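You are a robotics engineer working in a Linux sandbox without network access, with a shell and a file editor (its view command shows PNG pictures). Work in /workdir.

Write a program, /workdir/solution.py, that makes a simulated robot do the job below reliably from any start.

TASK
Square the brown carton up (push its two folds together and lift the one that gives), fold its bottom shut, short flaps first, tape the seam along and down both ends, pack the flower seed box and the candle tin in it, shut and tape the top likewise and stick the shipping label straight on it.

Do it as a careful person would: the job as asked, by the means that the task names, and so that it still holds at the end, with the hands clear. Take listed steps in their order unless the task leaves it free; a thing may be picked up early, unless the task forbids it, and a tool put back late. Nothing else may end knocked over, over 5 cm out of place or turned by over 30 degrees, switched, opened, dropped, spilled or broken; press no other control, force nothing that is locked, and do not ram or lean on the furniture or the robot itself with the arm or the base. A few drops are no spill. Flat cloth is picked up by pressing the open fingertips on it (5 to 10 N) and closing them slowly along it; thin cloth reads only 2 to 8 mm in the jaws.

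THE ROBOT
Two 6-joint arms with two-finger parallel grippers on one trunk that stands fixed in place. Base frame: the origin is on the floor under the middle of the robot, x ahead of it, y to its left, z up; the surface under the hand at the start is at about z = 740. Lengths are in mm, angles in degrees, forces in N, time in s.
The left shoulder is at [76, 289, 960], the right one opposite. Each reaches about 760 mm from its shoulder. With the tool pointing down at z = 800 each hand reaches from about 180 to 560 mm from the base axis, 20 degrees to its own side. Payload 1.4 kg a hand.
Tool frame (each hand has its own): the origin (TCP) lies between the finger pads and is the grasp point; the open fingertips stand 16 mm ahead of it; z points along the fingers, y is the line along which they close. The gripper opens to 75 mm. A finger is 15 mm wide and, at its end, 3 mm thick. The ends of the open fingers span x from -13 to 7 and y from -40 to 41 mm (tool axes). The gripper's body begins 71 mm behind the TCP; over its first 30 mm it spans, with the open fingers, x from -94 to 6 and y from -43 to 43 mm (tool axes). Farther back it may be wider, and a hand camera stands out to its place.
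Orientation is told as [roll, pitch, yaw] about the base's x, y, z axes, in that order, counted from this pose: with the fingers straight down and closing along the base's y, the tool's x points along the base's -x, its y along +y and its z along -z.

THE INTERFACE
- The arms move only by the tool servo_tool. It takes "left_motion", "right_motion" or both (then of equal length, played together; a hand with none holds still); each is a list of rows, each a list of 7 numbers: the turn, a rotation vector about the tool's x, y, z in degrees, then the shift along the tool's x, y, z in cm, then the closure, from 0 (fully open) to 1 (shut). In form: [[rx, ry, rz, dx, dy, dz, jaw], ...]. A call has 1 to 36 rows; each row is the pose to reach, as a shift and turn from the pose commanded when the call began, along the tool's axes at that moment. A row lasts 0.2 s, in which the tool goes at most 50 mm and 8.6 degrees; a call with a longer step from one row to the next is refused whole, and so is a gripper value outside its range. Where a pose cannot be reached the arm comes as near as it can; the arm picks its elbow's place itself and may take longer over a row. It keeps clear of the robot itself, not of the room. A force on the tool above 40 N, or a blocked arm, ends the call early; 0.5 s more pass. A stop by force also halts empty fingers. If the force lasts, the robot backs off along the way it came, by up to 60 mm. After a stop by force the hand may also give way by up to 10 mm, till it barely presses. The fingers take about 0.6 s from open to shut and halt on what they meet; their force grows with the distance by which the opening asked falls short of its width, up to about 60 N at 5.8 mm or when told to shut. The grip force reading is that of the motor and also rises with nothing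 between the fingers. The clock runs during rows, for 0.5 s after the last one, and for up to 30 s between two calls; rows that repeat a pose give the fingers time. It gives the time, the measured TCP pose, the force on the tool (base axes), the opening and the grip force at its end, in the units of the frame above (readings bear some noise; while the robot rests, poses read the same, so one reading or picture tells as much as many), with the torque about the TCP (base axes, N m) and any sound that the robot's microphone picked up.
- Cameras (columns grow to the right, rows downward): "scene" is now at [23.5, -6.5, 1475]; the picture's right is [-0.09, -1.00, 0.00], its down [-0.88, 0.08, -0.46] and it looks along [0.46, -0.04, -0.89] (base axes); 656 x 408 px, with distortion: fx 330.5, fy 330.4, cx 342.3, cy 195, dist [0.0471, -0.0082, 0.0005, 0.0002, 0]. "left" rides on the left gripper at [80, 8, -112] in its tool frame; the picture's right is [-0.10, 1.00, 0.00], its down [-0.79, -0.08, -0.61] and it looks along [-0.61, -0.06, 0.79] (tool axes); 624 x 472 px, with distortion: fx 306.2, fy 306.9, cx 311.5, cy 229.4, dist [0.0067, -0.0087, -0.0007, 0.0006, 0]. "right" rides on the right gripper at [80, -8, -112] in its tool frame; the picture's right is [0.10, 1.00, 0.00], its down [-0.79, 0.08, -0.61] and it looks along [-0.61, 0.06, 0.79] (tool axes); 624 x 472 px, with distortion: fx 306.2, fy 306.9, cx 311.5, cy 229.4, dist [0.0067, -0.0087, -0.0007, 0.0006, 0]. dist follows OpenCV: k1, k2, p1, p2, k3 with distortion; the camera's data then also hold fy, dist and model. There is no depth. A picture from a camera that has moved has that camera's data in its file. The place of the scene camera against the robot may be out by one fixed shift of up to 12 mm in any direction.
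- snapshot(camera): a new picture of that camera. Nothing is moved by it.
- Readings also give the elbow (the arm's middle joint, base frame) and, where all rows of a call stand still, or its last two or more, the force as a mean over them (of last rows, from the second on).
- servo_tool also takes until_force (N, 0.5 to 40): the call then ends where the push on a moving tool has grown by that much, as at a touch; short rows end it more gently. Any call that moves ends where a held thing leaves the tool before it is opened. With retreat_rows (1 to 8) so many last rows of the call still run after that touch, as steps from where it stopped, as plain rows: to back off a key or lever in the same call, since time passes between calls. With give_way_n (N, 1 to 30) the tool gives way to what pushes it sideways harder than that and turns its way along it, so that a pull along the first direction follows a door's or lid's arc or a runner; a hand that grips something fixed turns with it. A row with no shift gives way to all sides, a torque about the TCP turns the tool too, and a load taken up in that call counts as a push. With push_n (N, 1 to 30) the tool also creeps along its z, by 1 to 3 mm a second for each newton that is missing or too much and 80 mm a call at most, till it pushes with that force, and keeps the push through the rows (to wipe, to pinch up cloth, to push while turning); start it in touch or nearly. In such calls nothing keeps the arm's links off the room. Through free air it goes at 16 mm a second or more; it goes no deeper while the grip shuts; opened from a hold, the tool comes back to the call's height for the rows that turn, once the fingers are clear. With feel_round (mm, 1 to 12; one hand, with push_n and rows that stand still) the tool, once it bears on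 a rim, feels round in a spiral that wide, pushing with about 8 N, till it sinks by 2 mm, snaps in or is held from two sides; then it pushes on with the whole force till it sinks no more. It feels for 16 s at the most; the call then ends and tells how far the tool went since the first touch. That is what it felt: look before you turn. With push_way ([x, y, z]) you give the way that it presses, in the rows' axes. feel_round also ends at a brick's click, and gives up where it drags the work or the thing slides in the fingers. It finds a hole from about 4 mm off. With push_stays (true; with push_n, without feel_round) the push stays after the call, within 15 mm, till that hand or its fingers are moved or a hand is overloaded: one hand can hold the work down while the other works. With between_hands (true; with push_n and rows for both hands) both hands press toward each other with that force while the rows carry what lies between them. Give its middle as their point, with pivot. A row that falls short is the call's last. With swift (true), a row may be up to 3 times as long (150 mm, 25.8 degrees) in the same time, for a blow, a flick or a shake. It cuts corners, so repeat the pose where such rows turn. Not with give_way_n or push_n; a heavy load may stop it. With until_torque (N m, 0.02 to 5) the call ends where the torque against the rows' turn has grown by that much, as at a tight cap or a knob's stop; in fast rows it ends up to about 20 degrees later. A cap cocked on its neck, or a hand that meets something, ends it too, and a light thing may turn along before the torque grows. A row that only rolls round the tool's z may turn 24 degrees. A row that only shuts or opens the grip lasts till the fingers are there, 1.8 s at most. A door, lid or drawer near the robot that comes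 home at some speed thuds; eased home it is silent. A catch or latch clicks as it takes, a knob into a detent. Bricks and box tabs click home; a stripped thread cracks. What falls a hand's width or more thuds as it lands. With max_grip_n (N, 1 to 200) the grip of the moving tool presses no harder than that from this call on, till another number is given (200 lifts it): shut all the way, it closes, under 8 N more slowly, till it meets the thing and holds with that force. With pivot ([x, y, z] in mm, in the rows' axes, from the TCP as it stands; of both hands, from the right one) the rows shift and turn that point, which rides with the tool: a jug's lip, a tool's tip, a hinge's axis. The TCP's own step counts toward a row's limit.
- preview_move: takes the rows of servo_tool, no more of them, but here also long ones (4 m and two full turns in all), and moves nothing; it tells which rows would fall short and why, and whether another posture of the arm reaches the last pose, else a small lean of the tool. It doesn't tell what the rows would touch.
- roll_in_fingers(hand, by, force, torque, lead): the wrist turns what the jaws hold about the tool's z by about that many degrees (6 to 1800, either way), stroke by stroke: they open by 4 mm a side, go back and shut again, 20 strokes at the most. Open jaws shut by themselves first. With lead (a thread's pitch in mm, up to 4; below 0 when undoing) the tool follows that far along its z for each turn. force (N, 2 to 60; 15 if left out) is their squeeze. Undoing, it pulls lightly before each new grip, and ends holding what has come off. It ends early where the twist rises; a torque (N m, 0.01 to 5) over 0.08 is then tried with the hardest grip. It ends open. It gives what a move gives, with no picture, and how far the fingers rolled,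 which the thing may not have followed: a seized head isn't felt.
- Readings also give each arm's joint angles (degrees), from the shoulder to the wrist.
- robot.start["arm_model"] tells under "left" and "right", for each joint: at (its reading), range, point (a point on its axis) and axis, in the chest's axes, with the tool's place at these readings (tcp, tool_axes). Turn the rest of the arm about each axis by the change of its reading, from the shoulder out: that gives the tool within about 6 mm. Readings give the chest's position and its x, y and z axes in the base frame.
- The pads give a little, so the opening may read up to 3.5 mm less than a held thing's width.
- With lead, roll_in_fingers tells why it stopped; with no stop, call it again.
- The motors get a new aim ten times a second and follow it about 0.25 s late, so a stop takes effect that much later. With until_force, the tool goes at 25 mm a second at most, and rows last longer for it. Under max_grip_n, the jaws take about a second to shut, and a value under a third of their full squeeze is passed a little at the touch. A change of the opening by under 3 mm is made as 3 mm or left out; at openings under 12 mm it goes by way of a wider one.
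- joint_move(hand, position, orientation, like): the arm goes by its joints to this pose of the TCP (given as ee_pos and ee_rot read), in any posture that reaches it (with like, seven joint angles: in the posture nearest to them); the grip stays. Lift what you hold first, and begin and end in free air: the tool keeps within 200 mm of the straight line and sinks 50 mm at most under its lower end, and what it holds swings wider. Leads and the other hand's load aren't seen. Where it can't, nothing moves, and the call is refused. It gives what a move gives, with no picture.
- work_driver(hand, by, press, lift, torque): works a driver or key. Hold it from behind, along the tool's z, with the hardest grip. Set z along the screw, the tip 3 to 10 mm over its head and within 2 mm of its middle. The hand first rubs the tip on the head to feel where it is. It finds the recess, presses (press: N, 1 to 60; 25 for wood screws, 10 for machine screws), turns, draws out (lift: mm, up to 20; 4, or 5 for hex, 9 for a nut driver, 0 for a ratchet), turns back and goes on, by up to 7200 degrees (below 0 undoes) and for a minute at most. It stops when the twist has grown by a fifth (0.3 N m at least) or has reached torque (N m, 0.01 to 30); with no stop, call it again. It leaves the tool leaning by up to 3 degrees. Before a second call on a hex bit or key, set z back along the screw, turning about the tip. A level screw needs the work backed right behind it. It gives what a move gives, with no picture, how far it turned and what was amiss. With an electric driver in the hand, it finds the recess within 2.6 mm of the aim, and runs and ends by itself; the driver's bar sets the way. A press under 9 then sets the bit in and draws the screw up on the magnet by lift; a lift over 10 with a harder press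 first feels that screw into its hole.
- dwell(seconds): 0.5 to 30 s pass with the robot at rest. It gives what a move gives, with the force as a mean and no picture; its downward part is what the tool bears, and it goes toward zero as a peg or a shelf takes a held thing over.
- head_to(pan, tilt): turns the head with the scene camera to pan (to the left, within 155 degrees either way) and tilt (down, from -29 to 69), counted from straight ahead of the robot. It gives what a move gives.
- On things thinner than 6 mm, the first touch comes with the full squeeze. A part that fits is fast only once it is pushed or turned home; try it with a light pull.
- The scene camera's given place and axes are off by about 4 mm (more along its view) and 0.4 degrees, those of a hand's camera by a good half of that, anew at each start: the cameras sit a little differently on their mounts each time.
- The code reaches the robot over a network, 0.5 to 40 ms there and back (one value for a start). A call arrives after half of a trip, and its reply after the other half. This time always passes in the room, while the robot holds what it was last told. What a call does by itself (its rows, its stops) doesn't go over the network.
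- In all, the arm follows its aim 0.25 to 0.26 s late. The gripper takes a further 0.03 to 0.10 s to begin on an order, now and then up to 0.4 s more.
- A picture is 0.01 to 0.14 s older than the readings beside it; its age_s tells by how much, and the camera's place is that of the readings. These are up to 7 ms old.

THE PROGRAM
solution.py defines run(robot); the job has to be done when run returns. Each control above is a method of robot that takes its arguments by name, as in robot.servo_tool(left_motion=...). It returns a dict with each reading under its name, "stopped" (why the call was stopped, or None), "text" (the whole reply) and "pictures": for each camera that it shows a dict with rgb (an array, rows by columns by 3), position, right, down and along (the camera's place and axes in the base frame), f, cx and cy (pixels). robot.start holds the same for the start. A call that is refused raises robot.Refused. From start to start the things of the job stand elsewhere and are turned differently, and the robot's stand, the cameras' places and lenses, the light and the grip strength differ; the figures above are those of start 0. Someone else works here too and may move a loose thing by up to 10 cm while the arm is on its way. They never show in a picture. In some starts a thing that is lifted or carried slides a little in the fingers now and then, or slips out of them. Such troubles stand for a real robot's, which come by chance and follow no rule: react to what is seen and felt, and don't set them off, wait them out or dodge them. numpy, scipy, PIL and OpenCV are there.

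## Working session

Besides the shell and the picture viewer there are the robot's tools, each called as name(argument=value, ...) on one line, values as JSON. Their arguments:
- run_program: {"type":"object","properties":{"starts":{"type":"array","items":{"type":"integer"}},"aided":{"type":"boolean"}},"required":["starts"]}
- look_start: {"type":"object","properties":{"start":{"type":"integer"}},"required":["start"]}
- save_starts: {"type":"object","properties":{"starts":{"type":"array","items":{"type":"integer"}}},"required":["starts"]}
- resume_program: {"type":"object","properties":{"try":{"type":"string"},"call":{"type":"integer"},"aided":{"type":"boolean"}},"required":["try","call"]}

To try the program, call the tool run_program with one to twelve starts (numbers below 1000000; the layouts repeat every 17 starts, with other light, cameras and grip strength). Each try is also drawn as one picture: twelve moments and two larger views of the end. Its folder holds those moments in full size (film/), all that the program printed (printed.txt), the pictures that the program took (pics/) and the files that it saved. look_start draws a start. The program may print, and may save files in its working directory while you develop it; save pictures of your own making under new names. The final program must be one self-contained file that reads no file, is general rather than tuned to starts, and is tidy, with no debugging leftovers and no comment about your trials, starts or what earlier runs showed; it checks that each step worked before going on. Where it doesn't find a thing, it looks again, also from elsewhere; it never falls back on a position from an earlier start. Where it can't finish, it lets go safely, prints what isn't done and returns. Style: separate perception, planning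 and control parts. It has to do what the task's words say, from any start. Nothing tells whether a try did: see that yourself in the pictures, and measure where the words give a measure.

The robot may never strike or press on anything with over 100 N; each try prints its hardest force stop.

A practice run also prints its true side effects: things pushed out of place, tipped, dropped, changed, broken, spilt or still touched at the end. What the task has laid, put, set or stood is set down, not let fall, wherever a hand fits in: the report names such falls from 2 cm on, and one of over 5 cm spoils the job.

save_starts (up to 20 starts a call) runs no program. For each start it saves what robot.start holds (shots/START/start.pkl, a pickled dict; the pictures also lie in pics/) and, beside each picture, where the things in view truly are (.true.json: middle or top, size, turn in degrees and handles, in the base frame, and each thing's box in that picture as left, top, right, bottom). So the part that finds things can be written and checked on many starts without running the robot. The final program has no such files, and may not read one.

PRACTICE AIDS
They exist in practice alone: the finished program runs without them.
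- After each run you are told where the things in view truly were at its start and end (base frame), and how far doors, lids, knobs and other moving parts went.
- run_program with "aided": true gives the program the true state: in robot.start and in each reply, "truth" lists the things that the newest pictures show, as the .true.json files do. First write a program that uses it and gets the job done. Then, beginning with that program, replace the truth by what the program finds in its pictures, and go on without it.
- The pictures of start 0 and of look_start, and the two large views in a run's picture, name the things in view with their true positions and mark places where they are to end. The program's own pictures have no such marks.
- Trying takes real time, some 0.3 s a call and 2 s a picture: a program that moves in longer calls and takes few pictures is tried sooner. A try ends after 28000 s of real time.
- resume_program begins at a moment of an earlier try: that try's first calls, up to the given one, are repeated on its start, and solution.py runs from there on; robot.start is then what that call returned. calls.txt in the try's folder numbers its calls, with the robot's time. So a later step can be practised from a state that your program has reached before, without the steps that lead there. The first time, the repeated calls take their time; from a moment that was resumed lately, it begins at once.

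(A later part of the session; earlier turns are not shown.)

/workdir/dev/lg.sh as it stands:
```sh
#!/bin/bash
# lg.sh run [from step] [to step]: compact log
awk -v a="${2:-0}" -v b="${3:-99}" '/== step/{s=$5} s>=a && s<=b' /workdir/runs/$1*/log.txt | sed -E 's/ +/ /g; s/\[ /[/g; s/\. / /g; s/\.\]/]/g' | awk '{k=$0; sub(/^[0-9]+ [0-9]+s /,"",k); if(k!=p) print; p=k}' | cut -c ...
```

```bash
cd /workdir && wc -l src/* && grep -n "def \|^class " src/e_job.py
```

```text
   256 src/a_geometry.py
   617 src/b_perception.py
   601 src/c_planning.py
   254 src/d_control.py
  1027 src/e_job.py
  2755 total
3:class Squaring:
7:    def __init__(self, rig, flat, corner, style):
12:    def stop(self, u, z):
15:    def at_fold(self, z):
18:    def ready(self, z):
22:    def squeeze(self, right, force, down=(4, 0), **how):
26:    def check_caught(self, within):
30:    def push_folds(self, force):
44:    def lift(self):
56:    def bend_over(self):
69:class Taping:
73:    def __init__(self, rig, carton, upright, obstacles, laid):
78:    def roller(self):
81:    def dropped(self):
84:    def roll(self, x, z, slope, push=(0, 0, 0), rows=2):
95:    def hold(self, hold, lift):
102:    def let_go(self, hold, *way):
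109:    def start(self, empty):
123:    def far_wall(self, force):
140:    def set_down(self, force):
149:    def along(self, x, end, force=5.0):
168:    def near_wall(self, slope):
185:    def begin(self):
200:    def lay(self, near_slope):
218:class Job:
225:    def __init__(self, robot):
236:    def steps(self):
251:    def tall(self):
254:    def carton_blocks(self):
265:    def in_transit(self):
268:    def fixtures(self):
271:    def at_table(self, but=None):
275:    def go(self, hand, goal, gap=None, gentle=False):
283:    def park(self, *hands):
289:    def overview(self):
295:    def find(self, name, finder, least=0.45):
310:    def fit_carton(self, view, state):
317:    def observe(self, *states):
321:        def finder(view):
329:    def confirm(self, within=16):
339:    def approach(self, hand, name, shape, frame, ready, gap):
353:    def reach_for(self, hand, name, shape, frame, ready, grip, gap):
370:    def survey(self):
376:    def find_surroundings(self):
383:    def calibrate(self):
407:    def plan_places(self):
421:    def best_grip(self, hand, item, leans, rolls):
433:    def pick(self, hand, item, grip, gap):
443:    def release(self, hand, gap):
448:    def free_spot(self, hand, item, grip):
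463:    def put_down(self, hand):
475:    def move_item(self, item):
481:    def set_aside(self, item):
488:    def pack(self, item):
519:    def ready_to_square(self, frame):
523:    def fetch(self):
530:    def drag_flat(self, start, height):
535:        def at(frame, z):
557:    def square(self):
581:    def tip_up(self, goal, far, height):
595:    def leave_flap(self, hand):
600:    def invert(self):
611:    def leans(self):
615:    def relocate(self, place, within=22):
628:    def lead(self, place):
641:    def draw(self, hand, way):
648:    def slide(self, goal):
664:    def bend(self, fold, **roles):
688:    def fold(self, short, upright, leans):
712:    def fold_end(self, upright):
730:    def gun_stop(self):
734:    def gun_ease(self, frames):
738:    def gun_way(self):
744:    def handy_near(self, gun):
750:    def drag_gun(self, goal):
770:    def fetch_gun(self):
782:    def grip_gun(self, hand, grip):
789:    def take_gun(self):
798:    def carry_gun(self, way):
806:    def put_gun_back(self):
819:    def placed_for_tape(self, upright):
826:    def tape_end(self, upright):
854:    def tumble(self):
871:    def turn_over(self):
889:    def room_for_label(self):
893:        def worth(aside):
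901:    def take_label(self):
927:    def label_gone(self, hand):
931:    def dab(self, hand, label, meanwhile=lambda: None):
946:    def lay_label(self):
953:        def let_go():
966:    def label(self):
984:    def withdraw(self):
1000:    def attempt(self, step):
1020:def run(robot):
```

```bash
cd /workdir && sed -n 66,370p src/e_job.py
```

```text
        rig.move(dict(right=[arc_pose(flat, 80, 170), lift_pose(flat, 200, 200)]), 10, push=dict(right=0 * Z))


class Taping:
    """One strip of tape: up the far wall, along the seam and down the near wall, the left hand holding the flaps."""
    HOLDING = 13.0

    def __init__(self, rig, carton, upright, obstacles, laid):
        self.rig, self.carton, self.obstacles = rig, carton, obstacles
        self.top, self.grip, self.bias = SHUT_TOP[upright], GUN_GRIP, np.zeros(3)
        self.stuck_at = LONG / 2 - laid

    def roller(self):
        return apply(inv(self.carton) @ self.rig.right.pose, self.rig.right.point)

    def dropped(self):
        return self.roller()[2] < self.top - 12

    def roll(self, x, z, slope, push=(0, 0, 0), rows=2):
        """Moves the roller, z counted from the top, and steers it back to the seam; gives the sounds heard."""
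        rig, heard = self.rig, len(self.rig.sounds)
        goals = dict(right=gun_pose(self.carton, self.grip, x + self.bias[0], self.top + z + self.bias[2], slope, self.bias[1]))
        if rig.left.push.any():
            goals['left'] = rig.left.goal
        pushes = dict(right=vec(*push), left=vec(-0.7 * push[0], 0, -self.HOLDING))
        rig.move(goals, 10, 4, rows, push={hand: self.carton[:3, :3] @ force for hand, force in pushes.items()})
        self.bias[1] = np.clip(self.bias[1] - 0.7 * self.roller()[1], -25, 25)
        return rig.sounds[heard:]

    def hold(self, hold, lift):
        rig = self.rig
        block = carton_block(self.carton, self.top + lift - 25)
        rig.travel('left', straddle_pose(self.carton, hold, 0, 0, self.top + lift), [*self.obstacles, block], OPENING)
        rig.settle('left', tries=1)
        rig.move(dict(left=straddle_pose(self.carton, hold, 0, 0, self.top + 2)), 8, push=dict(left=-self.HOLDING * Z))

    def let_go(self, hold, *way):
        rig = self.rig
        rig.move(dict(left=shift(0, 0, 6) @ rig.left.goal), rows=4, push=dict(left=0 * Z))
        rig.move(dict(left=[straddle_pose(self.carton, hold, x, y, self.top + z) for x, y, z in way]), 20)
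        if rig.held_up('left', 40):
            raise Trouble('the left hand does not get clear')

    def start(self, empty):
        """Brings the roller over the far end and sees where it truly is, as the gun sags and slides in the fingers."""
        rig = self.rig
        block = carton_block(self.carton, self.top + 50)
        rig.travel('right', gun_pose(self.carton, self.grip, 150, self.top + 25, 62), [*self.obstacles, block], gentle=True)
        rig.settle('right')
        view = rig.look(with_loads=True)
        gun = rig.right.pose @ inv(self.grip)
        off = find_roller(view, empty, gun)
        if off is None:
            raise Trouble('the tape gun does not sit well in the hand')
        self.grip = slid_grip(self.grip, off @ gun[:3, 2])
        rig.right.point = apply(inv(self.grip), ROLLER)

    def far_wall(self, force):
        """Presses the tape's end on the far wall and rolls up; tells whether tape was heard to come off."""
        self.rig.move(dict(right=gun_pose(self.carton, self.grip, 142 + self.bias[0], self.top - 50, FAR_SLOPE)), 15)
        self.rig.settle('right')
        heard = self.roll(133, -60, DEEP_SLOPE - 2) + self.roll(123, -64, DEEP_SLOPE, rows=3)
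        self.bias[2] = np.clip(self.top - 64 - self.roller()[2], -8, 4)
        heard += self.roll(125, -64, DEEP_SLOPE, (-force, 0, 0), 4)
        wall = []
        for z in (-60, -55, -48, -41, -34, -27, -21, -15, -10, -5, 0):
            sounds = self.roll(125, z, np.interp(z, (-45, -12), (DEEP_SLOPE, FAR_SLOPE)), (-force, 0, 0))
            heard += sounds
            wall.append(self.roller()[0])
            if self.roller()[2] > self.top - (30 if 'rip' in sounds else 15):
                break
        self.bias[[0, 2]] = np.clip(np.median(wall) - 122, -20, 12), 0
        return 'rip' in heard + self.roll(127, -10, FAR_SLOPE, rows=4) + self.roll(127, 16, FAR_SLOPE)

    def set_down(self, force):
        """Sets the roller on the top, a little before the tape's end."""
        x = self.stuck_at = float(np.clip(self.stuck_at + 12, -76, 102))
        self.roll(x, 16, top_slope(x))
        self.roll(x, 9, top_slope(x))
        self.roll(x, 9, top_slope(x), (0, 0, -force), 4)
        self.bias[2] = np.clip(self.roller()[2] - self.top - 7.5, -6, 6)
        return x

    def along(self, x, end, force=5.0):
        """Rolls along the top; where no tape is heard to come off for a while, it goes back and presses harder."""
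        while x > end:
            x = max(x - 12, end)
            heard = self.roll(x, 9, top_slope(x), (-1, 0, -force))
            if self.dropped():
                if x < -80:
                    break
                raise Trouble('the roller has slipped off the carton')
            if 'rip' in heard:
                self.stuck_at = x
            elif self.stuck_at - x > 45:
                force += 2
                if force > 11:
                    raise Trouble('the tape does not come off the roll')
                self.roll(x, 18, top_slope(x), rows=3)
                x = self.set_down(force)
        return x

    def near_wall(self, slope):
        """Rolls down the near wall and tilts the gun till its blade cuts the tape."""
        if not self.dropped():
            self.bias[2] = np.clip(self.roller()[2] - self.top - 7.5, -8, 8)
            self.roll(-96, 16, slope, rows=4)
            self.roll(-133, 16, slope)
        self.roll(-133, -17, slope)
        self.roll(-120, -17, slope)
        heard = self.roll(-123, -18, slope, (4.5, 0, 0), 4)
        for z, tilt in [(z, 0) for z in (-26, -35, -44, -53, -60)] + [(-60, tilt) for tilt in range(4, 25, 4)]:
            heard += self.roll(-123, z, slope + tilt, (4.5, 0, 0))
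            if 'snap' in heard and (z < -40 or heard.count('rip') > 2):
                break
        slope = np.clip(slope + tilt, NEAR_SLOPE + 8, 60)
        self.roll(-140, z + 5, slope, rows=4)
        self.rig.move(dict(right=gun_pose(self.carton, self.grip, -150 + self.bias[0], self.top + 35, slope)), 20)

    def begin(self):
        """Lays the strip up to the left hand; again and harder till it is long enough to hold the flaps."""
        stuck = self.stuck_at < 100
        for force in (4.5, 6, 7.5):
            if self.stuck_at >= 100:
                stuck |= self.far_wall(force)
            if stuck:
                x = self.along(self.set_down(force + 0.5), 58, force + 0.5)
                if self.stuck_at < 80:
                    return x
                self.roll(x, 20, top_slope(x), rows=3)
            self.bias[2] = 0
            self.roll(142, 20, FAR_SLOPE)
        raise Trouble('the tape does not stick')

    def lay(self, near_slope):
        """Lays the strip, or what is missing of it."""
        if self.stuck_at > 44:
            self.hold(FIRST_HOLD, 75)
            x = self.begin()
            self.let_go(FIRST_HOLD, (-6, 30, 21), (-6, 60, 35), (10, 150, 80))
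        else:
            x = self.set_down(5)
        x = self.along(x, -76)
        heard = len(self.rig.sounds)
        self.hold(SECOND_HOLD, 35)
        x = self.along(x, -88)
        if 'rip' not in self.rig.sounds[heard:] and not self.dropped():
            self.along(x, -97)
        self.near_wall(near_slope)
        self.let_go(SECOND_HOLD, (-28, 100, 70))


class Job:
    """The steps of the job. Each looks first, acts if it has to, and is called again till it sees its aim reached."""
    HEAD = (-14, 54)
    STATES = dict(ajar=(lying_shape, (35,), (15,), 150), lying=(lying_shape, (85,), (10,), 160),
                  inverted=(standing_shape(False), None, (3, 10, 10, 10), 256), tumbled=(tumbled_shape, (), (), 230),
                  upright=(standing_shape(True), None, (3, 10, 10, 10), 182))

    def __init__(self, robot):
        self.rig = Rig(robot)
        self.items = make_items()
        self.backdrop, self.left_edge = [], self.rig.left.told.foot[1] + 30
        self.feeder = self.gun = self.gun_home = self.table = self.places = self.view = None
        self.state, self.carton, self.clutter = 'flat', None, []
        self.flaps, self.short_leans = (0, 0, 0), (0, 0)
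        self.holding, self.rest = {}, dict(PARK)
        self.label_hand, self.label_pressed = None, False
        self.squarings = self.strips = self.nudges = self.drags = 0

    def steps(self):
        box, tin = self.items
        return [('look over the table', self.survey), ('calibrate', self.calibrate), ('plan the places', self.plan_places),
                (f'set the {box.name} aside', lambda: self.set_aside(box)), (f'set the {tin.name} aside', lambda: self.set_aside(tin)),
                ('bring the carton within reach', self.fetch), ('calibrate at the work place', self.calibrate),
                ('square the carton up', self.square), ('stand it bottom up', self.invert),
                ('fold the bottom shut', lambda: self.fold_end(False)), ('tape the bottom', lambda: self.tape_end(False)),
                ('turn the carton over', self.turn_over),
                (f'pack the {box.name}', lambda: self.pack(box)), (f'pack the {tin.name}', lambda: self.pack(tin)),
                ('fold the top shut', lambda: self.fold_end(True)), ('tape the top', lambda: self.tape_end(True)),
                ('stick the label on', self.label)]

    # What is in the way, and looking.

    @property
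    def tall(self):
        return [*self.backdrop, wall_block(self.left_edge)]

    def carton_blocks(self):
        if self.carton is None:
            return []
        if self.state == 'flat':
            return [Block(self.carton.frame, (-112, -127, 0), (262, 127, 12))]
        height = self.STATES[self.state][3]
        sides = dict(ajar=(-250, 115), lying=(-115, 115), tumbled=(-80, 80)).get(self.state)
        if sides:
            return [Block(self.carton.frame, (-128, sides[0], 0), (128, sides[1], height))]
        return [carton_block(self.carton.frame, height - 76 * (1 - sincos(min(self.flaps))[1]))]

    def in_transit(self):
        return [LOW_THINGS, *self.tall, *self.carton_blocks()]

    def fixtures(self):
        return [*self.tall, *feeder_blocks(self.feeder), *gun_blocks(self.gun), *self.clutter, *BODY]

    def at_table(self, but=None):
        loose = [item.block() for item in self.items if item is not but and not item.packed]
        return [*self.fixtures(), *loose]

    def go(self, hand, goal, gap=None, gentle=False):
        """Travels to a pose; the other arm makes way if it has to."""
        try:
            self.rig.travel(hand, goal, self.in_transit(), gap, gentle)
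        except OutOfReach:
            self.park(OTHER[hand])
            self.rig.travel(hand, goal, self.in_transit(), gap, gentle)

    def park(self, *hands):
        for hand in sorted(hands or HANDS, key=lambda hand: -self.rig.arm[hand].goal[2, 3]):
            if apart(self.rig.arm[hand].goal, self.rest[hand]) > 40:
                self.view = None
                self.rig.travel(hand, self.rest[hand], self.in_transit(), gentle=self.rig.arm[hand].gripping)

    def overview(self):
        self.park()
        if self.view is None:
            self.view = self.rig.look()
        return self.view

    def find(self, name, finder, least=0.45):
        """Looks for a thing: from the head as it stands, then with the head turned."""
        seen = finder(self.overview())
        if seen.quality < least:
            for head in (self.HEAD, (12, 56), (-35, 52), (-10, 66)):
                self.rig.robot.head_to(pan=head[0], tilt=head[1])
                seen = finder(self.rig.look())
                if seen.quality >= least:
                    break
            self.rig.robot.head_to(pan=self.HEAD[0], tilt=self.HEAD[1])
            self.view = None
        if seen.quality < least:
            raise Trouble(f'the {name} is not to be seen')
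        return seen

    def fit_carton(self, view, state):
        if state == 'flat':
            return find_flat_carton(view)
        shape, extra, spread, _ = self.STATES[state]
        yaws, extra = (range(-120, 60, 12), (90, *self.flaps)) if extra is None else (range(-48, 49, 12), extra)
        return find_carton(view, shape, self.carton.frame, yaws, extra, spread)

    def observe(self, *states):
        """Finds the carton and tells in which of these states it is."""
        fits = {}

        def finder(view):
            fits.update({state: self.fit_carton(view, state) for state in states})
            return fits[max(states, key=lambda state: fits[state].pixels * (1.01 if state == self.state else 1))]

        self.carton = self.find('carton', finder)
        self.state = next(state for state in states if fits[state] is self.carton)
        return self.state

    def confirm(self, within=16):
        """With the hands about to touch the carton, checks that it still is where it was seen."""
        seen, view = self.carton, self.rig.look()
        shape = flat_shape if self.state == 'flat' else lambda: self.STATES[self.state][0](*seen.extra)
        if Match(view, shape, seen.frame, 40).share_seen(shape(), seen.frame) < 0.4:
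            return
        now = refine(view, shape, seen.frame)
        if now.quality < 0.3 or apart(now.frame, seen.frame) > within:
            raise Trouble('the carton has been moved')

    def approach(self, hand, name, shape, frame, ready, gap):
        """Goes to a pose in a thing's frame and looks at the thing from there; gives the thing's frame."""
        for _ in range(3):
            self.go(hand, frame @ ready, gap)
            self.rig.settle(hand)
            seen = refine(self.rig.look(hand), shape, frame, margin=60)
            if seen.quality < 0.4 or apart(seen.frame, frame, 0) > 35:
                break
            found = pose(seen.frame[:3, 3], frame[:3, :3]) if shape is tin_shape else seen.frame
            if apart(found, frame) < 18:
                return found
            frame = found
        raise Trouble(f'the {name} has been moved')

    def reach_for(self, hand, name, shape, frame, ready, grip, gap):
        """Lowers the open hand round a thing, with a last look before the fingers pass its top; gives the thing's frame."""
        rig, frame = self.rig, self.approach(hand, name, shape, frame, ready, gap)
        way = [frame @ blend(grip, ready, height / (ready[2, 3] - grip[2, 3])) for height in (34, 11, 0)]
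        rig.move({hand: way[0]}, 15)
        rig.settle(hand, tries=1)
        seen = refine(rig.look(hand), shape, frame)
        if seen.quality < 0.35 or apart(seen.frame @ grip, frame @ grip, 0) > 12:
            raise Trouble(f'the {name} has been moved')
        for goal in way[1:]:
            rig.move({hand: goal}, 10)
            if rig.arm[hand].lag[2] < -9:
                raise Trouble(f'the {hand} hand has come down on something')
        return frame

    # Getting ready.

    def survey(self):
```

```bash
cd /workdir && sed -n 726,856p src/e_job.py; sed -n 980,1030p src/e_job.py
```

```text
            _, leans = self.fold(False, upright, self.leans)
            self.flaps = (88, *leans) if max(leans) > 10 else (0, 0, 0)
        return False

    def gun_stop(self):
        """The place beside the carton where the gun is turned upright and level again."""
        return on_table(390, self.carton.frame[1, 3] - 250, 0)

    def gun_ease(self, frames):
        lifted = shift(0, 0, 35) @ np.array(frames) @ GUN_GRIP
        return comfort(self.rig.right, lifted, GUN_IN_HAND, [*self.tall, *self.carton_blocks(), *BODY])

    def gun_way(self):
        """Hand poses that carry the gun level and low from its place toward the carton."""
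        frames = np.array([self.gun_home, *line(self.gun_home, self.gun_stop(), 12, 2)])
        ease = self.gun_ease(frames)
        return list(shift(0, 0, 35) @ frames[:1 + np.argmax(np.r_[ease[1:] < min(ease[0], 6) - 1, True])] @ self.holding['right'][1])

    def handy_near(self, gun):
        """The frame next to this one in which the gun is easiest to take."""
        steps = np.array(list(product((-18, 0, 18), (-18, 0, 18), range(-16, 17, 8))), float)
        frames = [on_table(*(place_of(gun) + step)) for step in steps]
        return frames[np.argmax(np.minimum(self.gun_ease(frames), 14) - 0.1 * np.linalg.norm(steps, axis=1))]

    def drag_gun(self, goal):
        """Drags the gun by its handle toward a frame, as far as one grip allows."""
        rig = self.rig
        frames = np.array([self.gun @ OVER_GUN, self.gun, *line(self.gun, goal, 8, 3)])
        ease = {hand: comfort(arm, frames @ HANDLE_GRIPS[:, None], hand_balls(55), [*self.tall, *self.carton_blocks(), *BODY])
                for hand, arm in rig.arm.items()}
        least = {hand: np.minimum.accumulate(ease[hand].clip(max=14), 1) for hand in HANDS}
        worth = {hand: least[hand].clip(min=0).mean(1) - 20 * np.abs(HANDLE_GRIPS[:, 2, 1]) for hand in HANDS}
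        hand = max(HANDS[::-1], key=lambda hand: worth[hand].max())
        i = worth[hand].argmax()
        grip, way = HANDLE_GRIPS[i], frames[2:][least[hand][i, 2:] > 2]
        if not len(way):
            raise Trouble('the tape gun is out of reach')
        self.grip_gun(hand, grip)
        rig.move({hand: way[-1] @ grip}, 8, 3)
        rig.insist({hand: unit(rig.arm[hand].lag)}, 8)
        rig.press(2, **{hand: 0 * Z})
        rig.jaws(hand, 55)
        rig.move({hand: way[-1] @ OVER_GUN @ grip}, 20)

    def fetch_gun(self):
        """Tells whether the gun lies so that it can be taken for taping; if not, drags it nearer."""
        self.gun = self.find('tape gun', find_gun).frame
        if self.gun_home is None:
            self.gun_home = self.handy_near(self.gun)
        if self.gun_ease(self.gun) > min(self.gun_ease(self.gun_home) - 3, 10) - np.clip(self.drags - 1, 0, 2) * 2:
            self.drags = 0
            return True
        self.drags += 1
        self.drag_gun(self.gun_home)
        return False

    def grip_gun(self, hand, grip):
        rig = self.rig
        self.gun = self.reach_for(hand, 'tape gun', gun_shape, self.gun, OVER_GUN @ grip, grip, 55)
        rig.settle(hand, tries=1)
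        if not 12 < rig.grip(hand, 18) < 36:
            raise Trouble('the tape gun is not between the fingers')

    def take_gun(self):
        rig = self.rig
        self.grip_gun('right', GUN_GRIP)
        rig.grip('right', 200)
        self.holding['right'] = None, GUN_GRIP
        back = inv(GUN_GRIP)
        rig.right.carry(carried_balls(GUN_GRIP, GUN_BALLS), (*apply(back, (20, -5, 28)), 4.3), apply(back, ROLLER))
        rig.move(dict(right=shift(0, 0, 35) @ self.gun @ GUN_GRIP), 7)

    def carry_gun(self, way):
        """Joins a low way at its nearest pose and follows it."""
        rig = self.rig
        first = np.argmin([apart(rig.right.goal, T) for T in way])
        obstacles = [TABLE_TOP, *self.tall, *feeder_blocks(self.feeder), *self.carton_blocks()]
        rig.travel('right', way[first], obstacles, gentle=True)
        rig.play(dict(right=way[first:]))

    def put_gun_back(self):
        rig = self.rig
        goal = self.gun_home @ self.holding['right'][1]
        self.carry_gun(self.gun_way()[::-1])
        if rig.right.lag[2] > -6:
            rig.settle('right')
        rig.move(dict(right=shift(0, 0, -1) @ goal), 5)
        rig.right.carry()
        rig.move(dict(right=goal), rows=2)
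        self.release('right', 45)
        self.gun = self.gun_home
        rig.move(dict(right=shift(0, 0, 80) @ goal), 20)

    def placed_for_tape(self, upright):
        """Tells whether the carton stands where the gun has room behind it; if not, slides it there."""
        place = self.places.top_along if upright else self.places.bottom_along
        behind = [taping_key_poses(facing(frame, 0), upright)['right'][:2] for frame in (self.carton.frame, place)]
        here, there = comfort(self.rig.right, np.array(behind), GUN_IN_HAND, self.fixtures()).min(1)
        return self.relocate(place, 32 if here > min(there, 5) - 4 else 10)

    def tape_end(self, upright):
        self.observe('upright' if upright else 'inverted')
        carton, empty = facing(self.carton.frame, 0), self.overview()
        laid = tape_length(empty, carton, SHUT_TOP[upright]) if self.strips and np.mean(self.carton.extra[2:]) > 70 else 0
        if not self.fetch_gun():
            return False
        if laid > LONG + 35 and apart(self.gun, self.gun_home) < 25:
            return True
        if self.strips > 3:
            raise Trouble('the tape does not hold')
        if laid <= LONG + 35 and not self.placed_for_tape(upright):
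            return False
        self.take_gun()
        if laid <= LONG + 35:
            self.carry_gun(self.gun_way())
            taping = Taping(self.rig, carton, upright, [LOW_THINGS, *self.tall], laid)
            taping.start(empty)
            self.holding['right'] = None, taping.grip
            self.confirm()
            self.strips += 1
            self.flaps = (88, 75, 75)
            taping.lay(NEAR_SLOPE - 4 * (laid > LONG))
            self.flaps = (88, 90, 90)
        self.put_gun_back()
        return False

    # Turning the carton over.

    def tumble(self):
        """Lifts the carton's near end between a pad of each hand, so that it swings onto the far one."""
        rig, carton = self.rig, facing(self.carton.frame, 0)
        return True

    # Getting out of trouble.

    def withdraw(self):
        """Lifts the hands clear of the work and sets down what they hold."""
        rig = self.rig
        for hand, arm in rig.arm.items():
            if hand in self.holding and (arm.width < 8 or not arm.gripping):
                self.release(hand, OPENING)
            if apart(arm.pose, self.rest[hand]) > 60:
                arm.goal, arm.push, arm.trim = arm.pose, np.zeros(3), np.zeros(6)
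                keep = hand in self.holding or self.rest[hand] is not PARK[hand]
                rig.move({hand: arm.pose}, rows=4, gaps=None if keep else {hand: max(arm.gap, min(arm.width + 12, OPENING))})
                rig.move({hand: shift(0, 0, 50) @ arm.goal @ shift(0, 0, -30)}, 15)
        for hand, (item, _) in list(self.holding.items()):
            self.put_down(hand) if item else self.put_gun_back()
        self.view = None
        self.park()

    def attempt(self, step):
        troubles = 0
        for _ in range(14):
            try:
                if step():
                    return True
            except Trouble as trouble:
                print('trouble:', trouble)
                troubles += 1
                for _ in range(3):
                    try:
                        self.withdraw()
                        break
                    except Trouble as more:
                        print('trouble:', more)
                if troubles > 4:
                    break
        return False


def run(robot):
    job = Job(robot)
    steps = job.steps()
    for i, (_, step) in enumerate(steps):
        if not job.attempt(step):
            print('not done:', '; '.join(name for name, _ in steps[i:]))
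            return
    print('done')
```

```bash
cd /workdir && cat src/d_control.py
```

```text
# ========================================================================================= control

class OutOfReach(Trouble):
    """A move was not made because an arm would have fallen short."""


class Arm:
    """State of one arm: what was commanded, what is read, and the calibration between them."""
    FRICTION = vec(0.2, 0.6, 0.6, 0.35, 0.35, 0.4)
    STIFFNESS = np.radians(vec(80, 80, 80, 10, 10, 10))

    def __init__(self, name, start):
        self.name = name
        self.model = self.told = ArmModel(start['arm_model'][name], np.array(start['chest position']))
        self.offset, self.trim = np.zeros(6), np.zeros(6)
        self.carry()
        self.update(start)
        self.forget()
        self.gap, self.gripping = self.width, False

    def update(self, reply):
        self.reading = pose(reply[f'{self.name}_ee_pos'], from_rpy(reply[f'{self.name}_ee_rot']))
        self.width = float(reply[f'{self.name}_grip_width'])

    def calibrate(self, calibration):
        self.model, self.offset, _ = calibration.arm(self.name, calibration.x)
        self.goal = self.pose

    def carry(self, balls=NOTHING, load=(0, 0, 0, 0), point=(0, 0, 14)):
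        """Tells the shape and the weight (place, N) of what the tool holds, and the point with which it pushes."""
        self.carried, self.load, self.point = balls, vec(*load), vec(*point)

    def forget(self):
        self.command, self.goal, self.lead, self.push = self.reading, self.pose, np.zeros(6), np.zeros(3)

    def learn(self):
        """Takes what the joints lack of their goals into the trim."""
        error = self.model.ik(self.goal) - self.q
        self.trim = np.clip(self.trim + 0.8 * error, -3, 3)
        self.lead = np.clip(self.lead + 1.5 * error, -self.FRICTION, self.FRICTION)

    def needed_push(self, way, most):
        """The push, mainly along a way, that would bring the tool's point to its goal against a steady resistance."""
        J = self.model.jacobian(self.q, self.point)
        compliance = J.T @ (J / self.STIFFNESS[:, None]) / (1000 * math.radians(1))
        force = self.push + 0.8 * np.linalg.solve(compliance, self.lag)
        aside = force - force @ way * way
        along = self.push @ way + 0.8 * self.lag @ way / (way @ compliance @ way)
        return np.clip(along, 0, most) * way + aside * 3.5 / max(np.linalg.norm(aside), 3.5)

    @property
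    def lag(self):
        return apply(self.goal, self.point) - apply(self.pose, self.point)

    @property
    def q(self):
        return self.told.ik(self.reading) + self.offset

    @property
    def pose(self):
        return self.model.fk(self.q)

    def as_obstacle(self):
        return OtherArm(self.model, self.q, self.width, self.carried)

    def commands(self, path, push):
        """What to command so that the tool truly follows the path, against its friction and a growing push."""
        before, out = self.model.ik(self.goal), []
        for q, force in zip(self.model.ik(np.array(path)), np.linspace(self.push, push, len(path) + 1)[1:]):
            self.lead = np.clip(self.lead + 3 * (q - before), -self.FRICTION, self.FRICTION)
            before = q
            torques = self.model.torques(q, force, self.point) + self.model.torques(q, self.load[3] * Z, self.load[:3])
            out.append(self.told.bent(q - self.offset + self.lead + self.trim + torques / self.STIFFNESS))
        self.goal, self.push = path[-1], np.array(push, float)
        return list(self.told.fk(np.clip(out, self.told.lo + 1, self.told.hi - 1)))


class Rig:
    """Moves both arms along paths of true poses, and takes pictures."""

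    def __init__(self, robot):
        self.robot = robot
        self.arm = {hand: Arm(hand, robot.start) for hand in HANDS}
        self.left, self.right = self.arm['left'], self.arm['right']
        self.calibration = Calibration({hand: arm.told for hand, arm in self.arm.items()})
        self.sounds = []

    def take(self, reply):
        self.sounds += str(reply.get('heard') or '').replace(',', ' ').split()
        for arm in self.arm.values():
            arm.update(reply)
        return reply

    def dwell(self, seconds):
        self.take(self.robot.dwell(seconds=seconds))

    def come_to_rest(self):
        for _ in range(5):
            before = [arm.reading for arm in self.arm.values()]
            self.dwell(0.5)
            if all(apart(T, arm.reading) < 0.8 for T, arm in zip(before, self.arm.values())):
                break

    def held_up(self, hand, by):
        """Tells whether a hand stays that far from its goal, also when it has stopped swinging."""
        if np.linalg.norm(self.arm[hand].lag) > by:
            self.come_to_rest()
        return np.linalg.norm(self.arm[hand].lag) > by

    def look(self, camera='scene', with_loads=False):
        """Takes a picture and blanks the arms in it, and what they carry unless that is to be seen."""
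        if camera in HANDS or with_loads:
            self.come_to_rest()
        picture = self.robot.snapshot(camera=camera)['pictures'][camera]
        view = View(picture, camera, self.arm[camera].reading if camera in HANDS else None)
        view.T = self.calibration.camera(view)
        for hand, arm in self.arm.items():
            view.hide(arm_solids(arm.model, arm.q, arm.width, NOTHING if with_loads else arm.carried, hand == camera))
        return view

    def send(self, commands, gaps, strict=False, **options):
        """Plays commanded poses. A strict move is left out if it would fall short."""
        before, rows = {hand: self.arm[hand].command for hand in commands}, []
        for i in range(len(next(iter(commands.values())))):
            parts = max(len(line(before[hand], path[i], 49, 8.4)) for hand, path in commands.items())
            rows += [{hand: (blend(before[hand], path[i], (k + 1) / parts), gaps[hand][i]) for hand, path in commands.items()}
                     for k in range(parts)]
            before = {hand: path[i] for hand, path in commands.items()}
        for first in range(0, len(rows), 36):
            chunk = rows[first:first + 36]
            motions = {f'{hand}_motion': [self.row(hand, *row[hand]) for row in chunk] for hand in commands}
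            forecast = self.robot.preview_move(**motions)['text']
            if strict and 'fall short' in forecast:
                for hand in commands:
                    self.arm[hand].goal = self.arm[hand].pose
                raise OutOfReach('an arm has no free way')
            for hand in commands:
                self.arm[hand].command, self.arm[hand].gap = chunk[-1][hand]
            reply = self.take(self.robot.servo_tool(**motions, **options))
            stopped = str(reply['stopped'] or '')
            let_go = re.search(r'row (\d+) \((\w+) hand\): the held thing left', stopped)
            harmless = not stopped or let_go and not self.arm[let_go[2]].gripping
            if let_go:
                self.arm[let_go[2]].gripping = False
            for hand in commands:
                if stopped or f'{hand} hand would fall short' in forecast or f'{hand} hand out of reach' in reply['text']:
                    self.resync(hand, harmless)
            if not harmless:
                raise Trouble(stopped.split(';')[0])
            if stopped:
                rest = rows[first + int(let_go[1]) - 1:]
                return self.send(*[{hand: [row[hand][i] for row in rest] for hand in commands} for i in (0, 1)], **options)

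    def row(self, hand, command, gap):
        step = inv(self.arm[hand].command) @ command
        return [float(x) for x in (*logr(step[:3, :3]), *step[:3, 3] / 10, np.clip(1 - gap / OPENING, 0, 1))]

    def resync(self, hand, keep_goal):
        """Makes the commanded pose known again after a move that did not end as told."""
        arm = self.arm[hand]
        goal, push = arm.goal, arm.push
        arm.forget()
        try:
            self.take(self.robot.joint_move(hand=hand, position=arm.command[:3, 3].tolist(),
                                            orientation=to_rpy(arm.command[:3, :3]).tolist()))
        except self.robot.Refused:
            pass
        if keep_goal:
            arm.goal, arm.push = goal, push

    def play(self, paths, gaps=None, push=None, **options):
        """Follows one true pose a row with each hand."""
        n = max(len(path) for path in paths.values())
        commands, opening = {}, {}
        for hand, path in paths.items():
            arm = self.arm[hand]
            commands[hand] = arm.commands(list(path) + [path[-1]] * (n - len(path)), (push or {}).get(hand, arm.push))
            opening[hand] = np.broadcast_to((gaps or {}).get(hand, arm.gap), n)
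        self.send(commands, opening, **options)

    def move(self, goals, step=40.0, turn=7.0, rows=0, gaps=None, push=None):
        """Straight lines to a pose, or through a list of poses, for each hand."""
        paths = {}
        for hand, stops in goals.items():
            before, paths[hand] = self.arm[hand].goal, []
            for T in stops if isinstance(stops, list) else [stops]:
                paths[hand] += line(before, T, step, turn, rows)
                before = T
        self.play(paths, gaps, push)

    def press(self, rows=3, **forces):
        """Changes the hands' pushes where they stand."""
        self.play({hand: [self.arm[hand].goal] * rows for hand in forces}, push=forces)

    def travel(self, hand, goal, obstacles, gap=None, gentle=False):
        """Goes to a pose through free air."""
        arm = self.arm[hand]
        gap = arm.gap if gap is None else gap
        balls = np.vstack([hand_balls(max(gap, arm.width)), arm.carried])
        obstacles = [*obstacles, *BODY, self.arm[OTHER[hand]].as_obstacle()]
        for margin in (25, 45, 70):
            way, miss = find_route(arm, arm.model.ik(arm.goal), arm.model.ik(goal), balls, obstacles, margin)
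            if miss > margin:
                break
            try:
                rows = rows_along(arm.model, way, *((25, 5) if gentle else (40, 7)))
                self.play({hand: rows}, {hand: gap}, {hand: 0 * Z}, strict=True)
            except OutOfReach:
                continue
            if self.held_up(hand, 18):
                arm.trim = np.zeros(6)
                self.resync(hand, False)
                self.move({hand: goal}, 10)
            return
        raise OutOfReach(f'the {hand} arm has no free way')

    def settle(self, *hands, tries=3):
        """Trims the commands till the hands are at their goals; for free air only."""
        before = {self.arm[hand]: (self.arm[hand].lag, self.arm[hand].trim) for hand in hands}
        for count in range(tries):
            off = [arm for arm in before if np.linalg.norm(arm.lag) > 1.5]
            if not off:
                break
            for arm in off:
                arm.learn()
            self.play({arm.name: [arm.goal] for arm in off})
            for arm, (lag, trim) in before.items():
                if count and np.linalg.norm(arm.lag) > 12 and arm.lag @ lag > 0.8 * lag @ lag:
                    arm.trim = trim
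                    raise Trouble(f'the {arm.name} hand is held up by something')

    def creep(self, hand, path):
        """Follows a way in free air and trims the commands as it goes, so that the joints' friction does not turn round."""
        for goal in path[:-1]:
            self.play({hand: [goal] * 2})
            self.arm[hand].learn()
        self.play({hand: [path[-1]] * 2})

    def insist(self, ways, most, balanced=dict):
        """Pushes harder along these ways till the hands are at their goals."""
        for _ in range(3):
            if max(np.linalg.norm(self.arm[hand].lag) for hand in ways) > 4:
                self.press(2, **balanced({hand: self.arm[hand].needed_push(way, most) for hand, way in ways.items()}))

    def jaws(self, hand, gap, rows=4, **options):
        self.arm[hand].gripping = False
        self.send({hand: [self.arm[hand].command] * rows}, {hand: [gap] * rows}, **options)

    def grip(self, hand, force):
        self.jaws(hand, 0, 7, max_grip_n=force)
        self.arm[hand].gripping = True
        return self.arm[hand].width
```

```bash
cd /workdir && dev/lg.sh 129_start163 10 10 | tail -30; echo; cat runs/129_start163/printed.txt | tail -12; echo; tail -60 runs/129_start163/calls.txt | cut -c1-200 | head -40
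```

```text
555 607s roll -133 -17 [-132 0 -18] 
557 608s roll -120 -17 [-122 -1 -24] 
559 609s roll -123 -18 [-118 -3 -17] r
561 610s roll -123 -26 [-118 0 -24] r
563 611s roll -123 -35 [-118 0 -33] 
565 612s roll -123 -44 [-118 1 -41] 
567 613s roll -123 -53 [-118 2 -49] r
569 614s roll -123 -60 [-119 1 -58] 
571 615s roll -123 -60 [-119 0 -61] s
573 617s roll -140 -55 [-140 -1 -58] 
579 622s held_up 1,-1,6
581 628s STOP stopped in row 28 (right hand): the held thing left the tool; the commanded pose is now the measured one ('right', '422,-466,938', '25,-48,-33', 'F', '-1,1,1', 'q', '-36,2,0,126,5,63,-2'
581 628s HEARD thud
582 629s RESYNC right
582 629s !! trouble: stopped in row 28 (right hand): the held thing left the tool
594 640s held_up 0,4,3
596 643s held_up 0,0,0
597 643s find carton [433.3 -138.8 1.1] [88 89 86 90] q0.94
597 643s tape length 67
606 651s !! trouble: the tape gun is not to be seen
607 651s find carton [433.3 -138.7 1.1] [88 88 87 90] q0.94
607 651s tape length 67
616 660s !! trouble: the tape gun is not to be seen
617 660s find carton [433.6 -138.7 1.1] [88 88 87 91] q0.94
617 660s tape length 67
626 668s !! trouble: the tape gun is not to be seen
627 668s find carton [433.5 -138.8 1.1] [88 88 87 91] q0.94
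627 668s tape length 67
636 676s !! trouble: the tape gun is not to be seen
636 676s !! not done: tape the bottom

[0:0] [1:6] [2:51] [3:51] [4:90] [5:123] [6:145] [7:192] [8:241] [9:261] [10:415] trouble: stopped in row 28 (right hand): the held thing left the tool
trouble: the tape gun is not to be seen
trouble: the tape gun is not to be seen
trouble: the tape gun is not to be seen
trouble: the tape gun is not to be seen
not done: tape the bottom

577 619.6 s servo_tool
578 619.6 s preview_move
579 621.5 s servo_tool
580 622.2 s preview_move
581 628.2 s servo_tool
582 628.9 s joint_move
583 629.0 s preview_move
584 630.3 s servo_tool
585 630.3 s preview_move
586 631.9 s servo_tool
587 631.9 s preview_move
588 633.9 s servo_tool
589 633.9 s preview_move
590 635.2 s servo_tool
591 635.3 s preview_move
592 636.8 s servo_tool
593 636.8 s preview_move
594 640.2 s servo_tool
595 640.2 s preview_move
596 643.0 s servo_tool
597 643.0 s snapshot
598 645.1 s head_to
599 645.1 s snapshot
600 646.6 s head_to
601 646.6 s snapshot
602 648.4 s head_to
603 648.5 s snapshot
604 650.0 s head_to
605 650.0 s snapshot
606 651.4 s head_to
607 651.4 s snapshot
608 653.4 s head_to
609 653.5 s snapshot
610 655.0 s head_to
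611 655.0 s snapshot
612 656.8 s head_to
613 656.8 s snapshot
614 658.3 s head_to
615 658.4 s snapshot
616 659.7 s head_to
```

View /workdir/runs/129_start163/film.png

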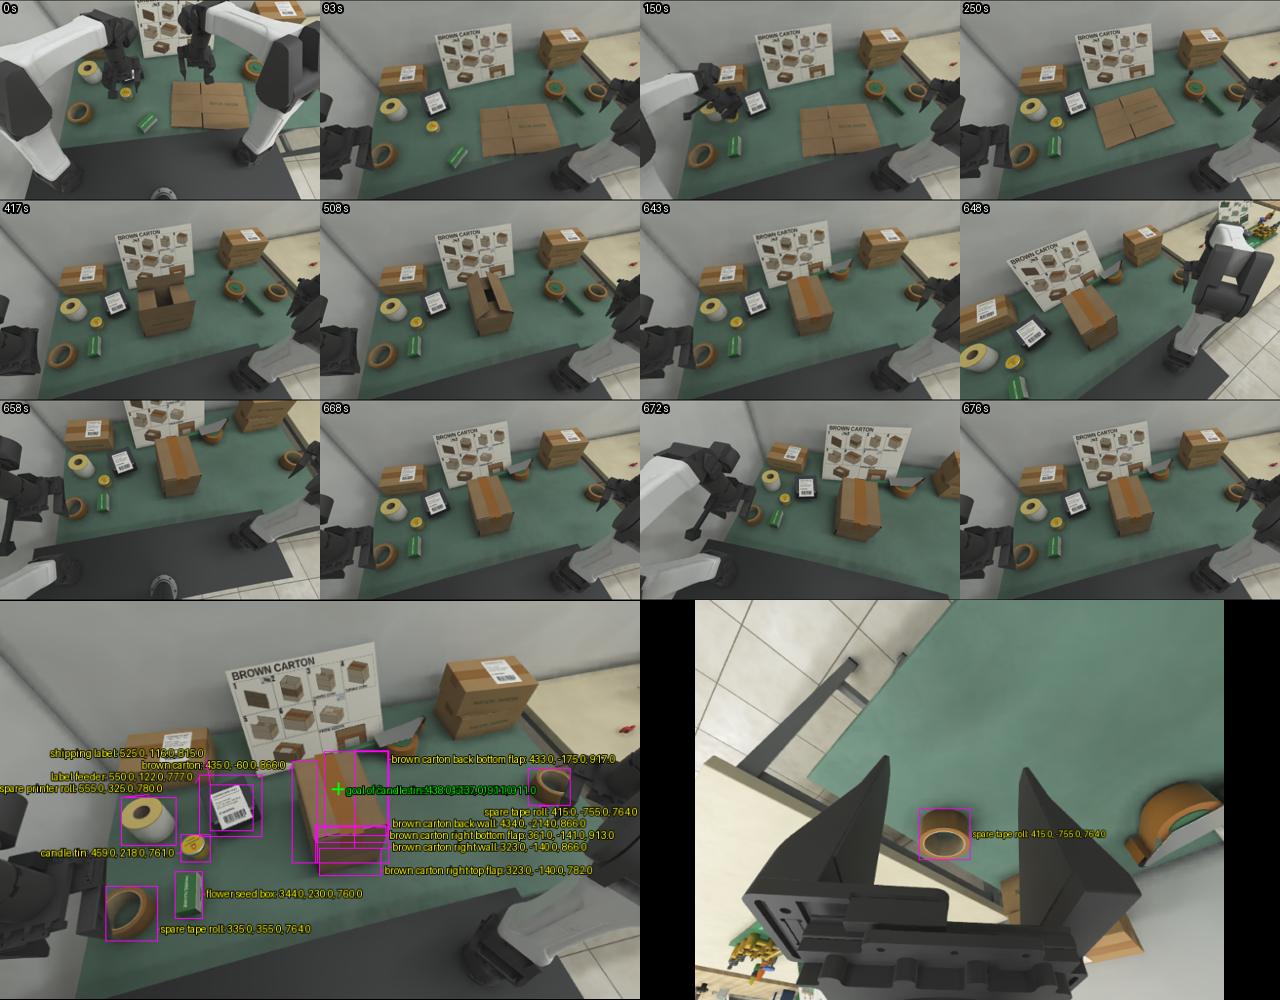

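```bash
cd /workdir && dev/lg.sh 129_start174 15 15 | tail -22 | cut -c1-260; echo; dev/lg.sh 129_start170 10 10 | tail -42 | cut -c1-260
```

```text
1139 1095s roll -123 -53 [-118 1 -58] sr
1141 1097s roll -140 -48 [-138 1 -53] 
1147 1102s held_up 1,-2,4
1149 1108s STOP stopped in row 26 (right hand): the held thing left the tool; the commanded pose is now the measured one ('right', '444,-392,986', '18,-61,-23', 'F', '0,0,1', 'q', '-20,-11,0,134,-4,75
1149 1108s HEARD thud
1150 1108s RESYNC right
1150 1108s !! trouble: stopped in row 26 (right hand): the held thing left the tool
1162 1119s held_up -1,0,0
1164 1122s held_up 0,3,3
1165 1122s find carton [429.5 -107.9 12.9] [93 88 89 86] q0.94
1165 1122s tape length 67
1174 1130s !! trouble: the tape gun is not to be seen
1175 1130s find carton [429.5 -108.1 12.9] [94 89 89 88] q0.94
1175 1130s tape length 67
1184 1138s !! trouble: the tape gun is not to be seen
1185 1138s find carton [429.4 -108.1 12.8] [94 89 90 87] q0.94
1185 1138s tape length 67
1194 1146s !! trouble: the tape gun is not to be seen
1195 1146s find carton [429.2 -108 12.9] [94 88 88 87] q0.94
1195 1146s tape length 67
1204 1155s !! trouble: the tape gun is not to be seen
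1204 1155s !! not done: tape the top

590 610s roll -123 -18 [-106 -10 -16] 
592 612s STOP stopped in row 2 (right hand): the held thing left the tool; the commanded pose is now the measured one ('left', '483,-126,937', '0,-51,-64', 'F', '-1,0,0', 'q', '42,43,0,68,20,73,-14') 
592 612s HEARD snap, thud
593 612s RESYNC right
594 613s RESYNC left
594 613s !! trouble: stopped in row 2 (right hand): the held thing left the tool
606 625s held_up -1,2,-2
608 629s held_up 2,0,0
609 629s find carton [434.9 -125.7 0.8] [91 78 86 60] q0.87
609 629s tape length 19
616 636s find tape gun [238.9 205 -54.6] [] q0.48
616 636s !! trouble: the tape gun is out of reach
617 636s find carton [435.5 -125.9 0.9] [91 77 86 60] q0.87
617 636s tape length 19
624 643s find tape gun [259.9 216.4 -88.5] [] q0.48
626 648s held_up 3,0,2
634 651s refit q0.42 d67
636 652s held_up 0,-1,-1
638 653s refit q0.44 d18
640 654s held_up -4,0,-2
644 656s refit q0.41 d7
644 656s approach left tape gun [292.8 225.9 -56.1]
650 659s !! trouble: the tape gun has been moved
656 666s held_up 1,0,2
657 666s find carton [435 -125.8 0.7] [91 75 87 59] q0.88
657 666s tape length 15
664 673s find tape gun [259.6 216.6 -88.1] [] q0.48
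666 678s held_up 3,0,1
672 680s refit q0.41 d67
674 682s held_up -3,-1,-2
683 686s refit q0.45 d24
685 687s held_up -3,1,-1
693 690s refit q0.42 d11
693 690s approach left tape gun [300.4 219.7 -54.7]
701 694s FORCE left 2,5,32 at 243,265,801 q 12,11,0,138,37,81,-42
701 694s !! trouble: the left hand has come down on something
707 702s held_up 2,0,-1
708 702s find carton [435.5 -125.7 0.8] [91 75 87 60] q0.88
708 702s tape length 19
715 708s find tape gun [238.7 205.8 -52.4] [] q0.48
715 708s !! trouble: the tape gun is out of reach
715 708s !! not done: tape the bottom
```

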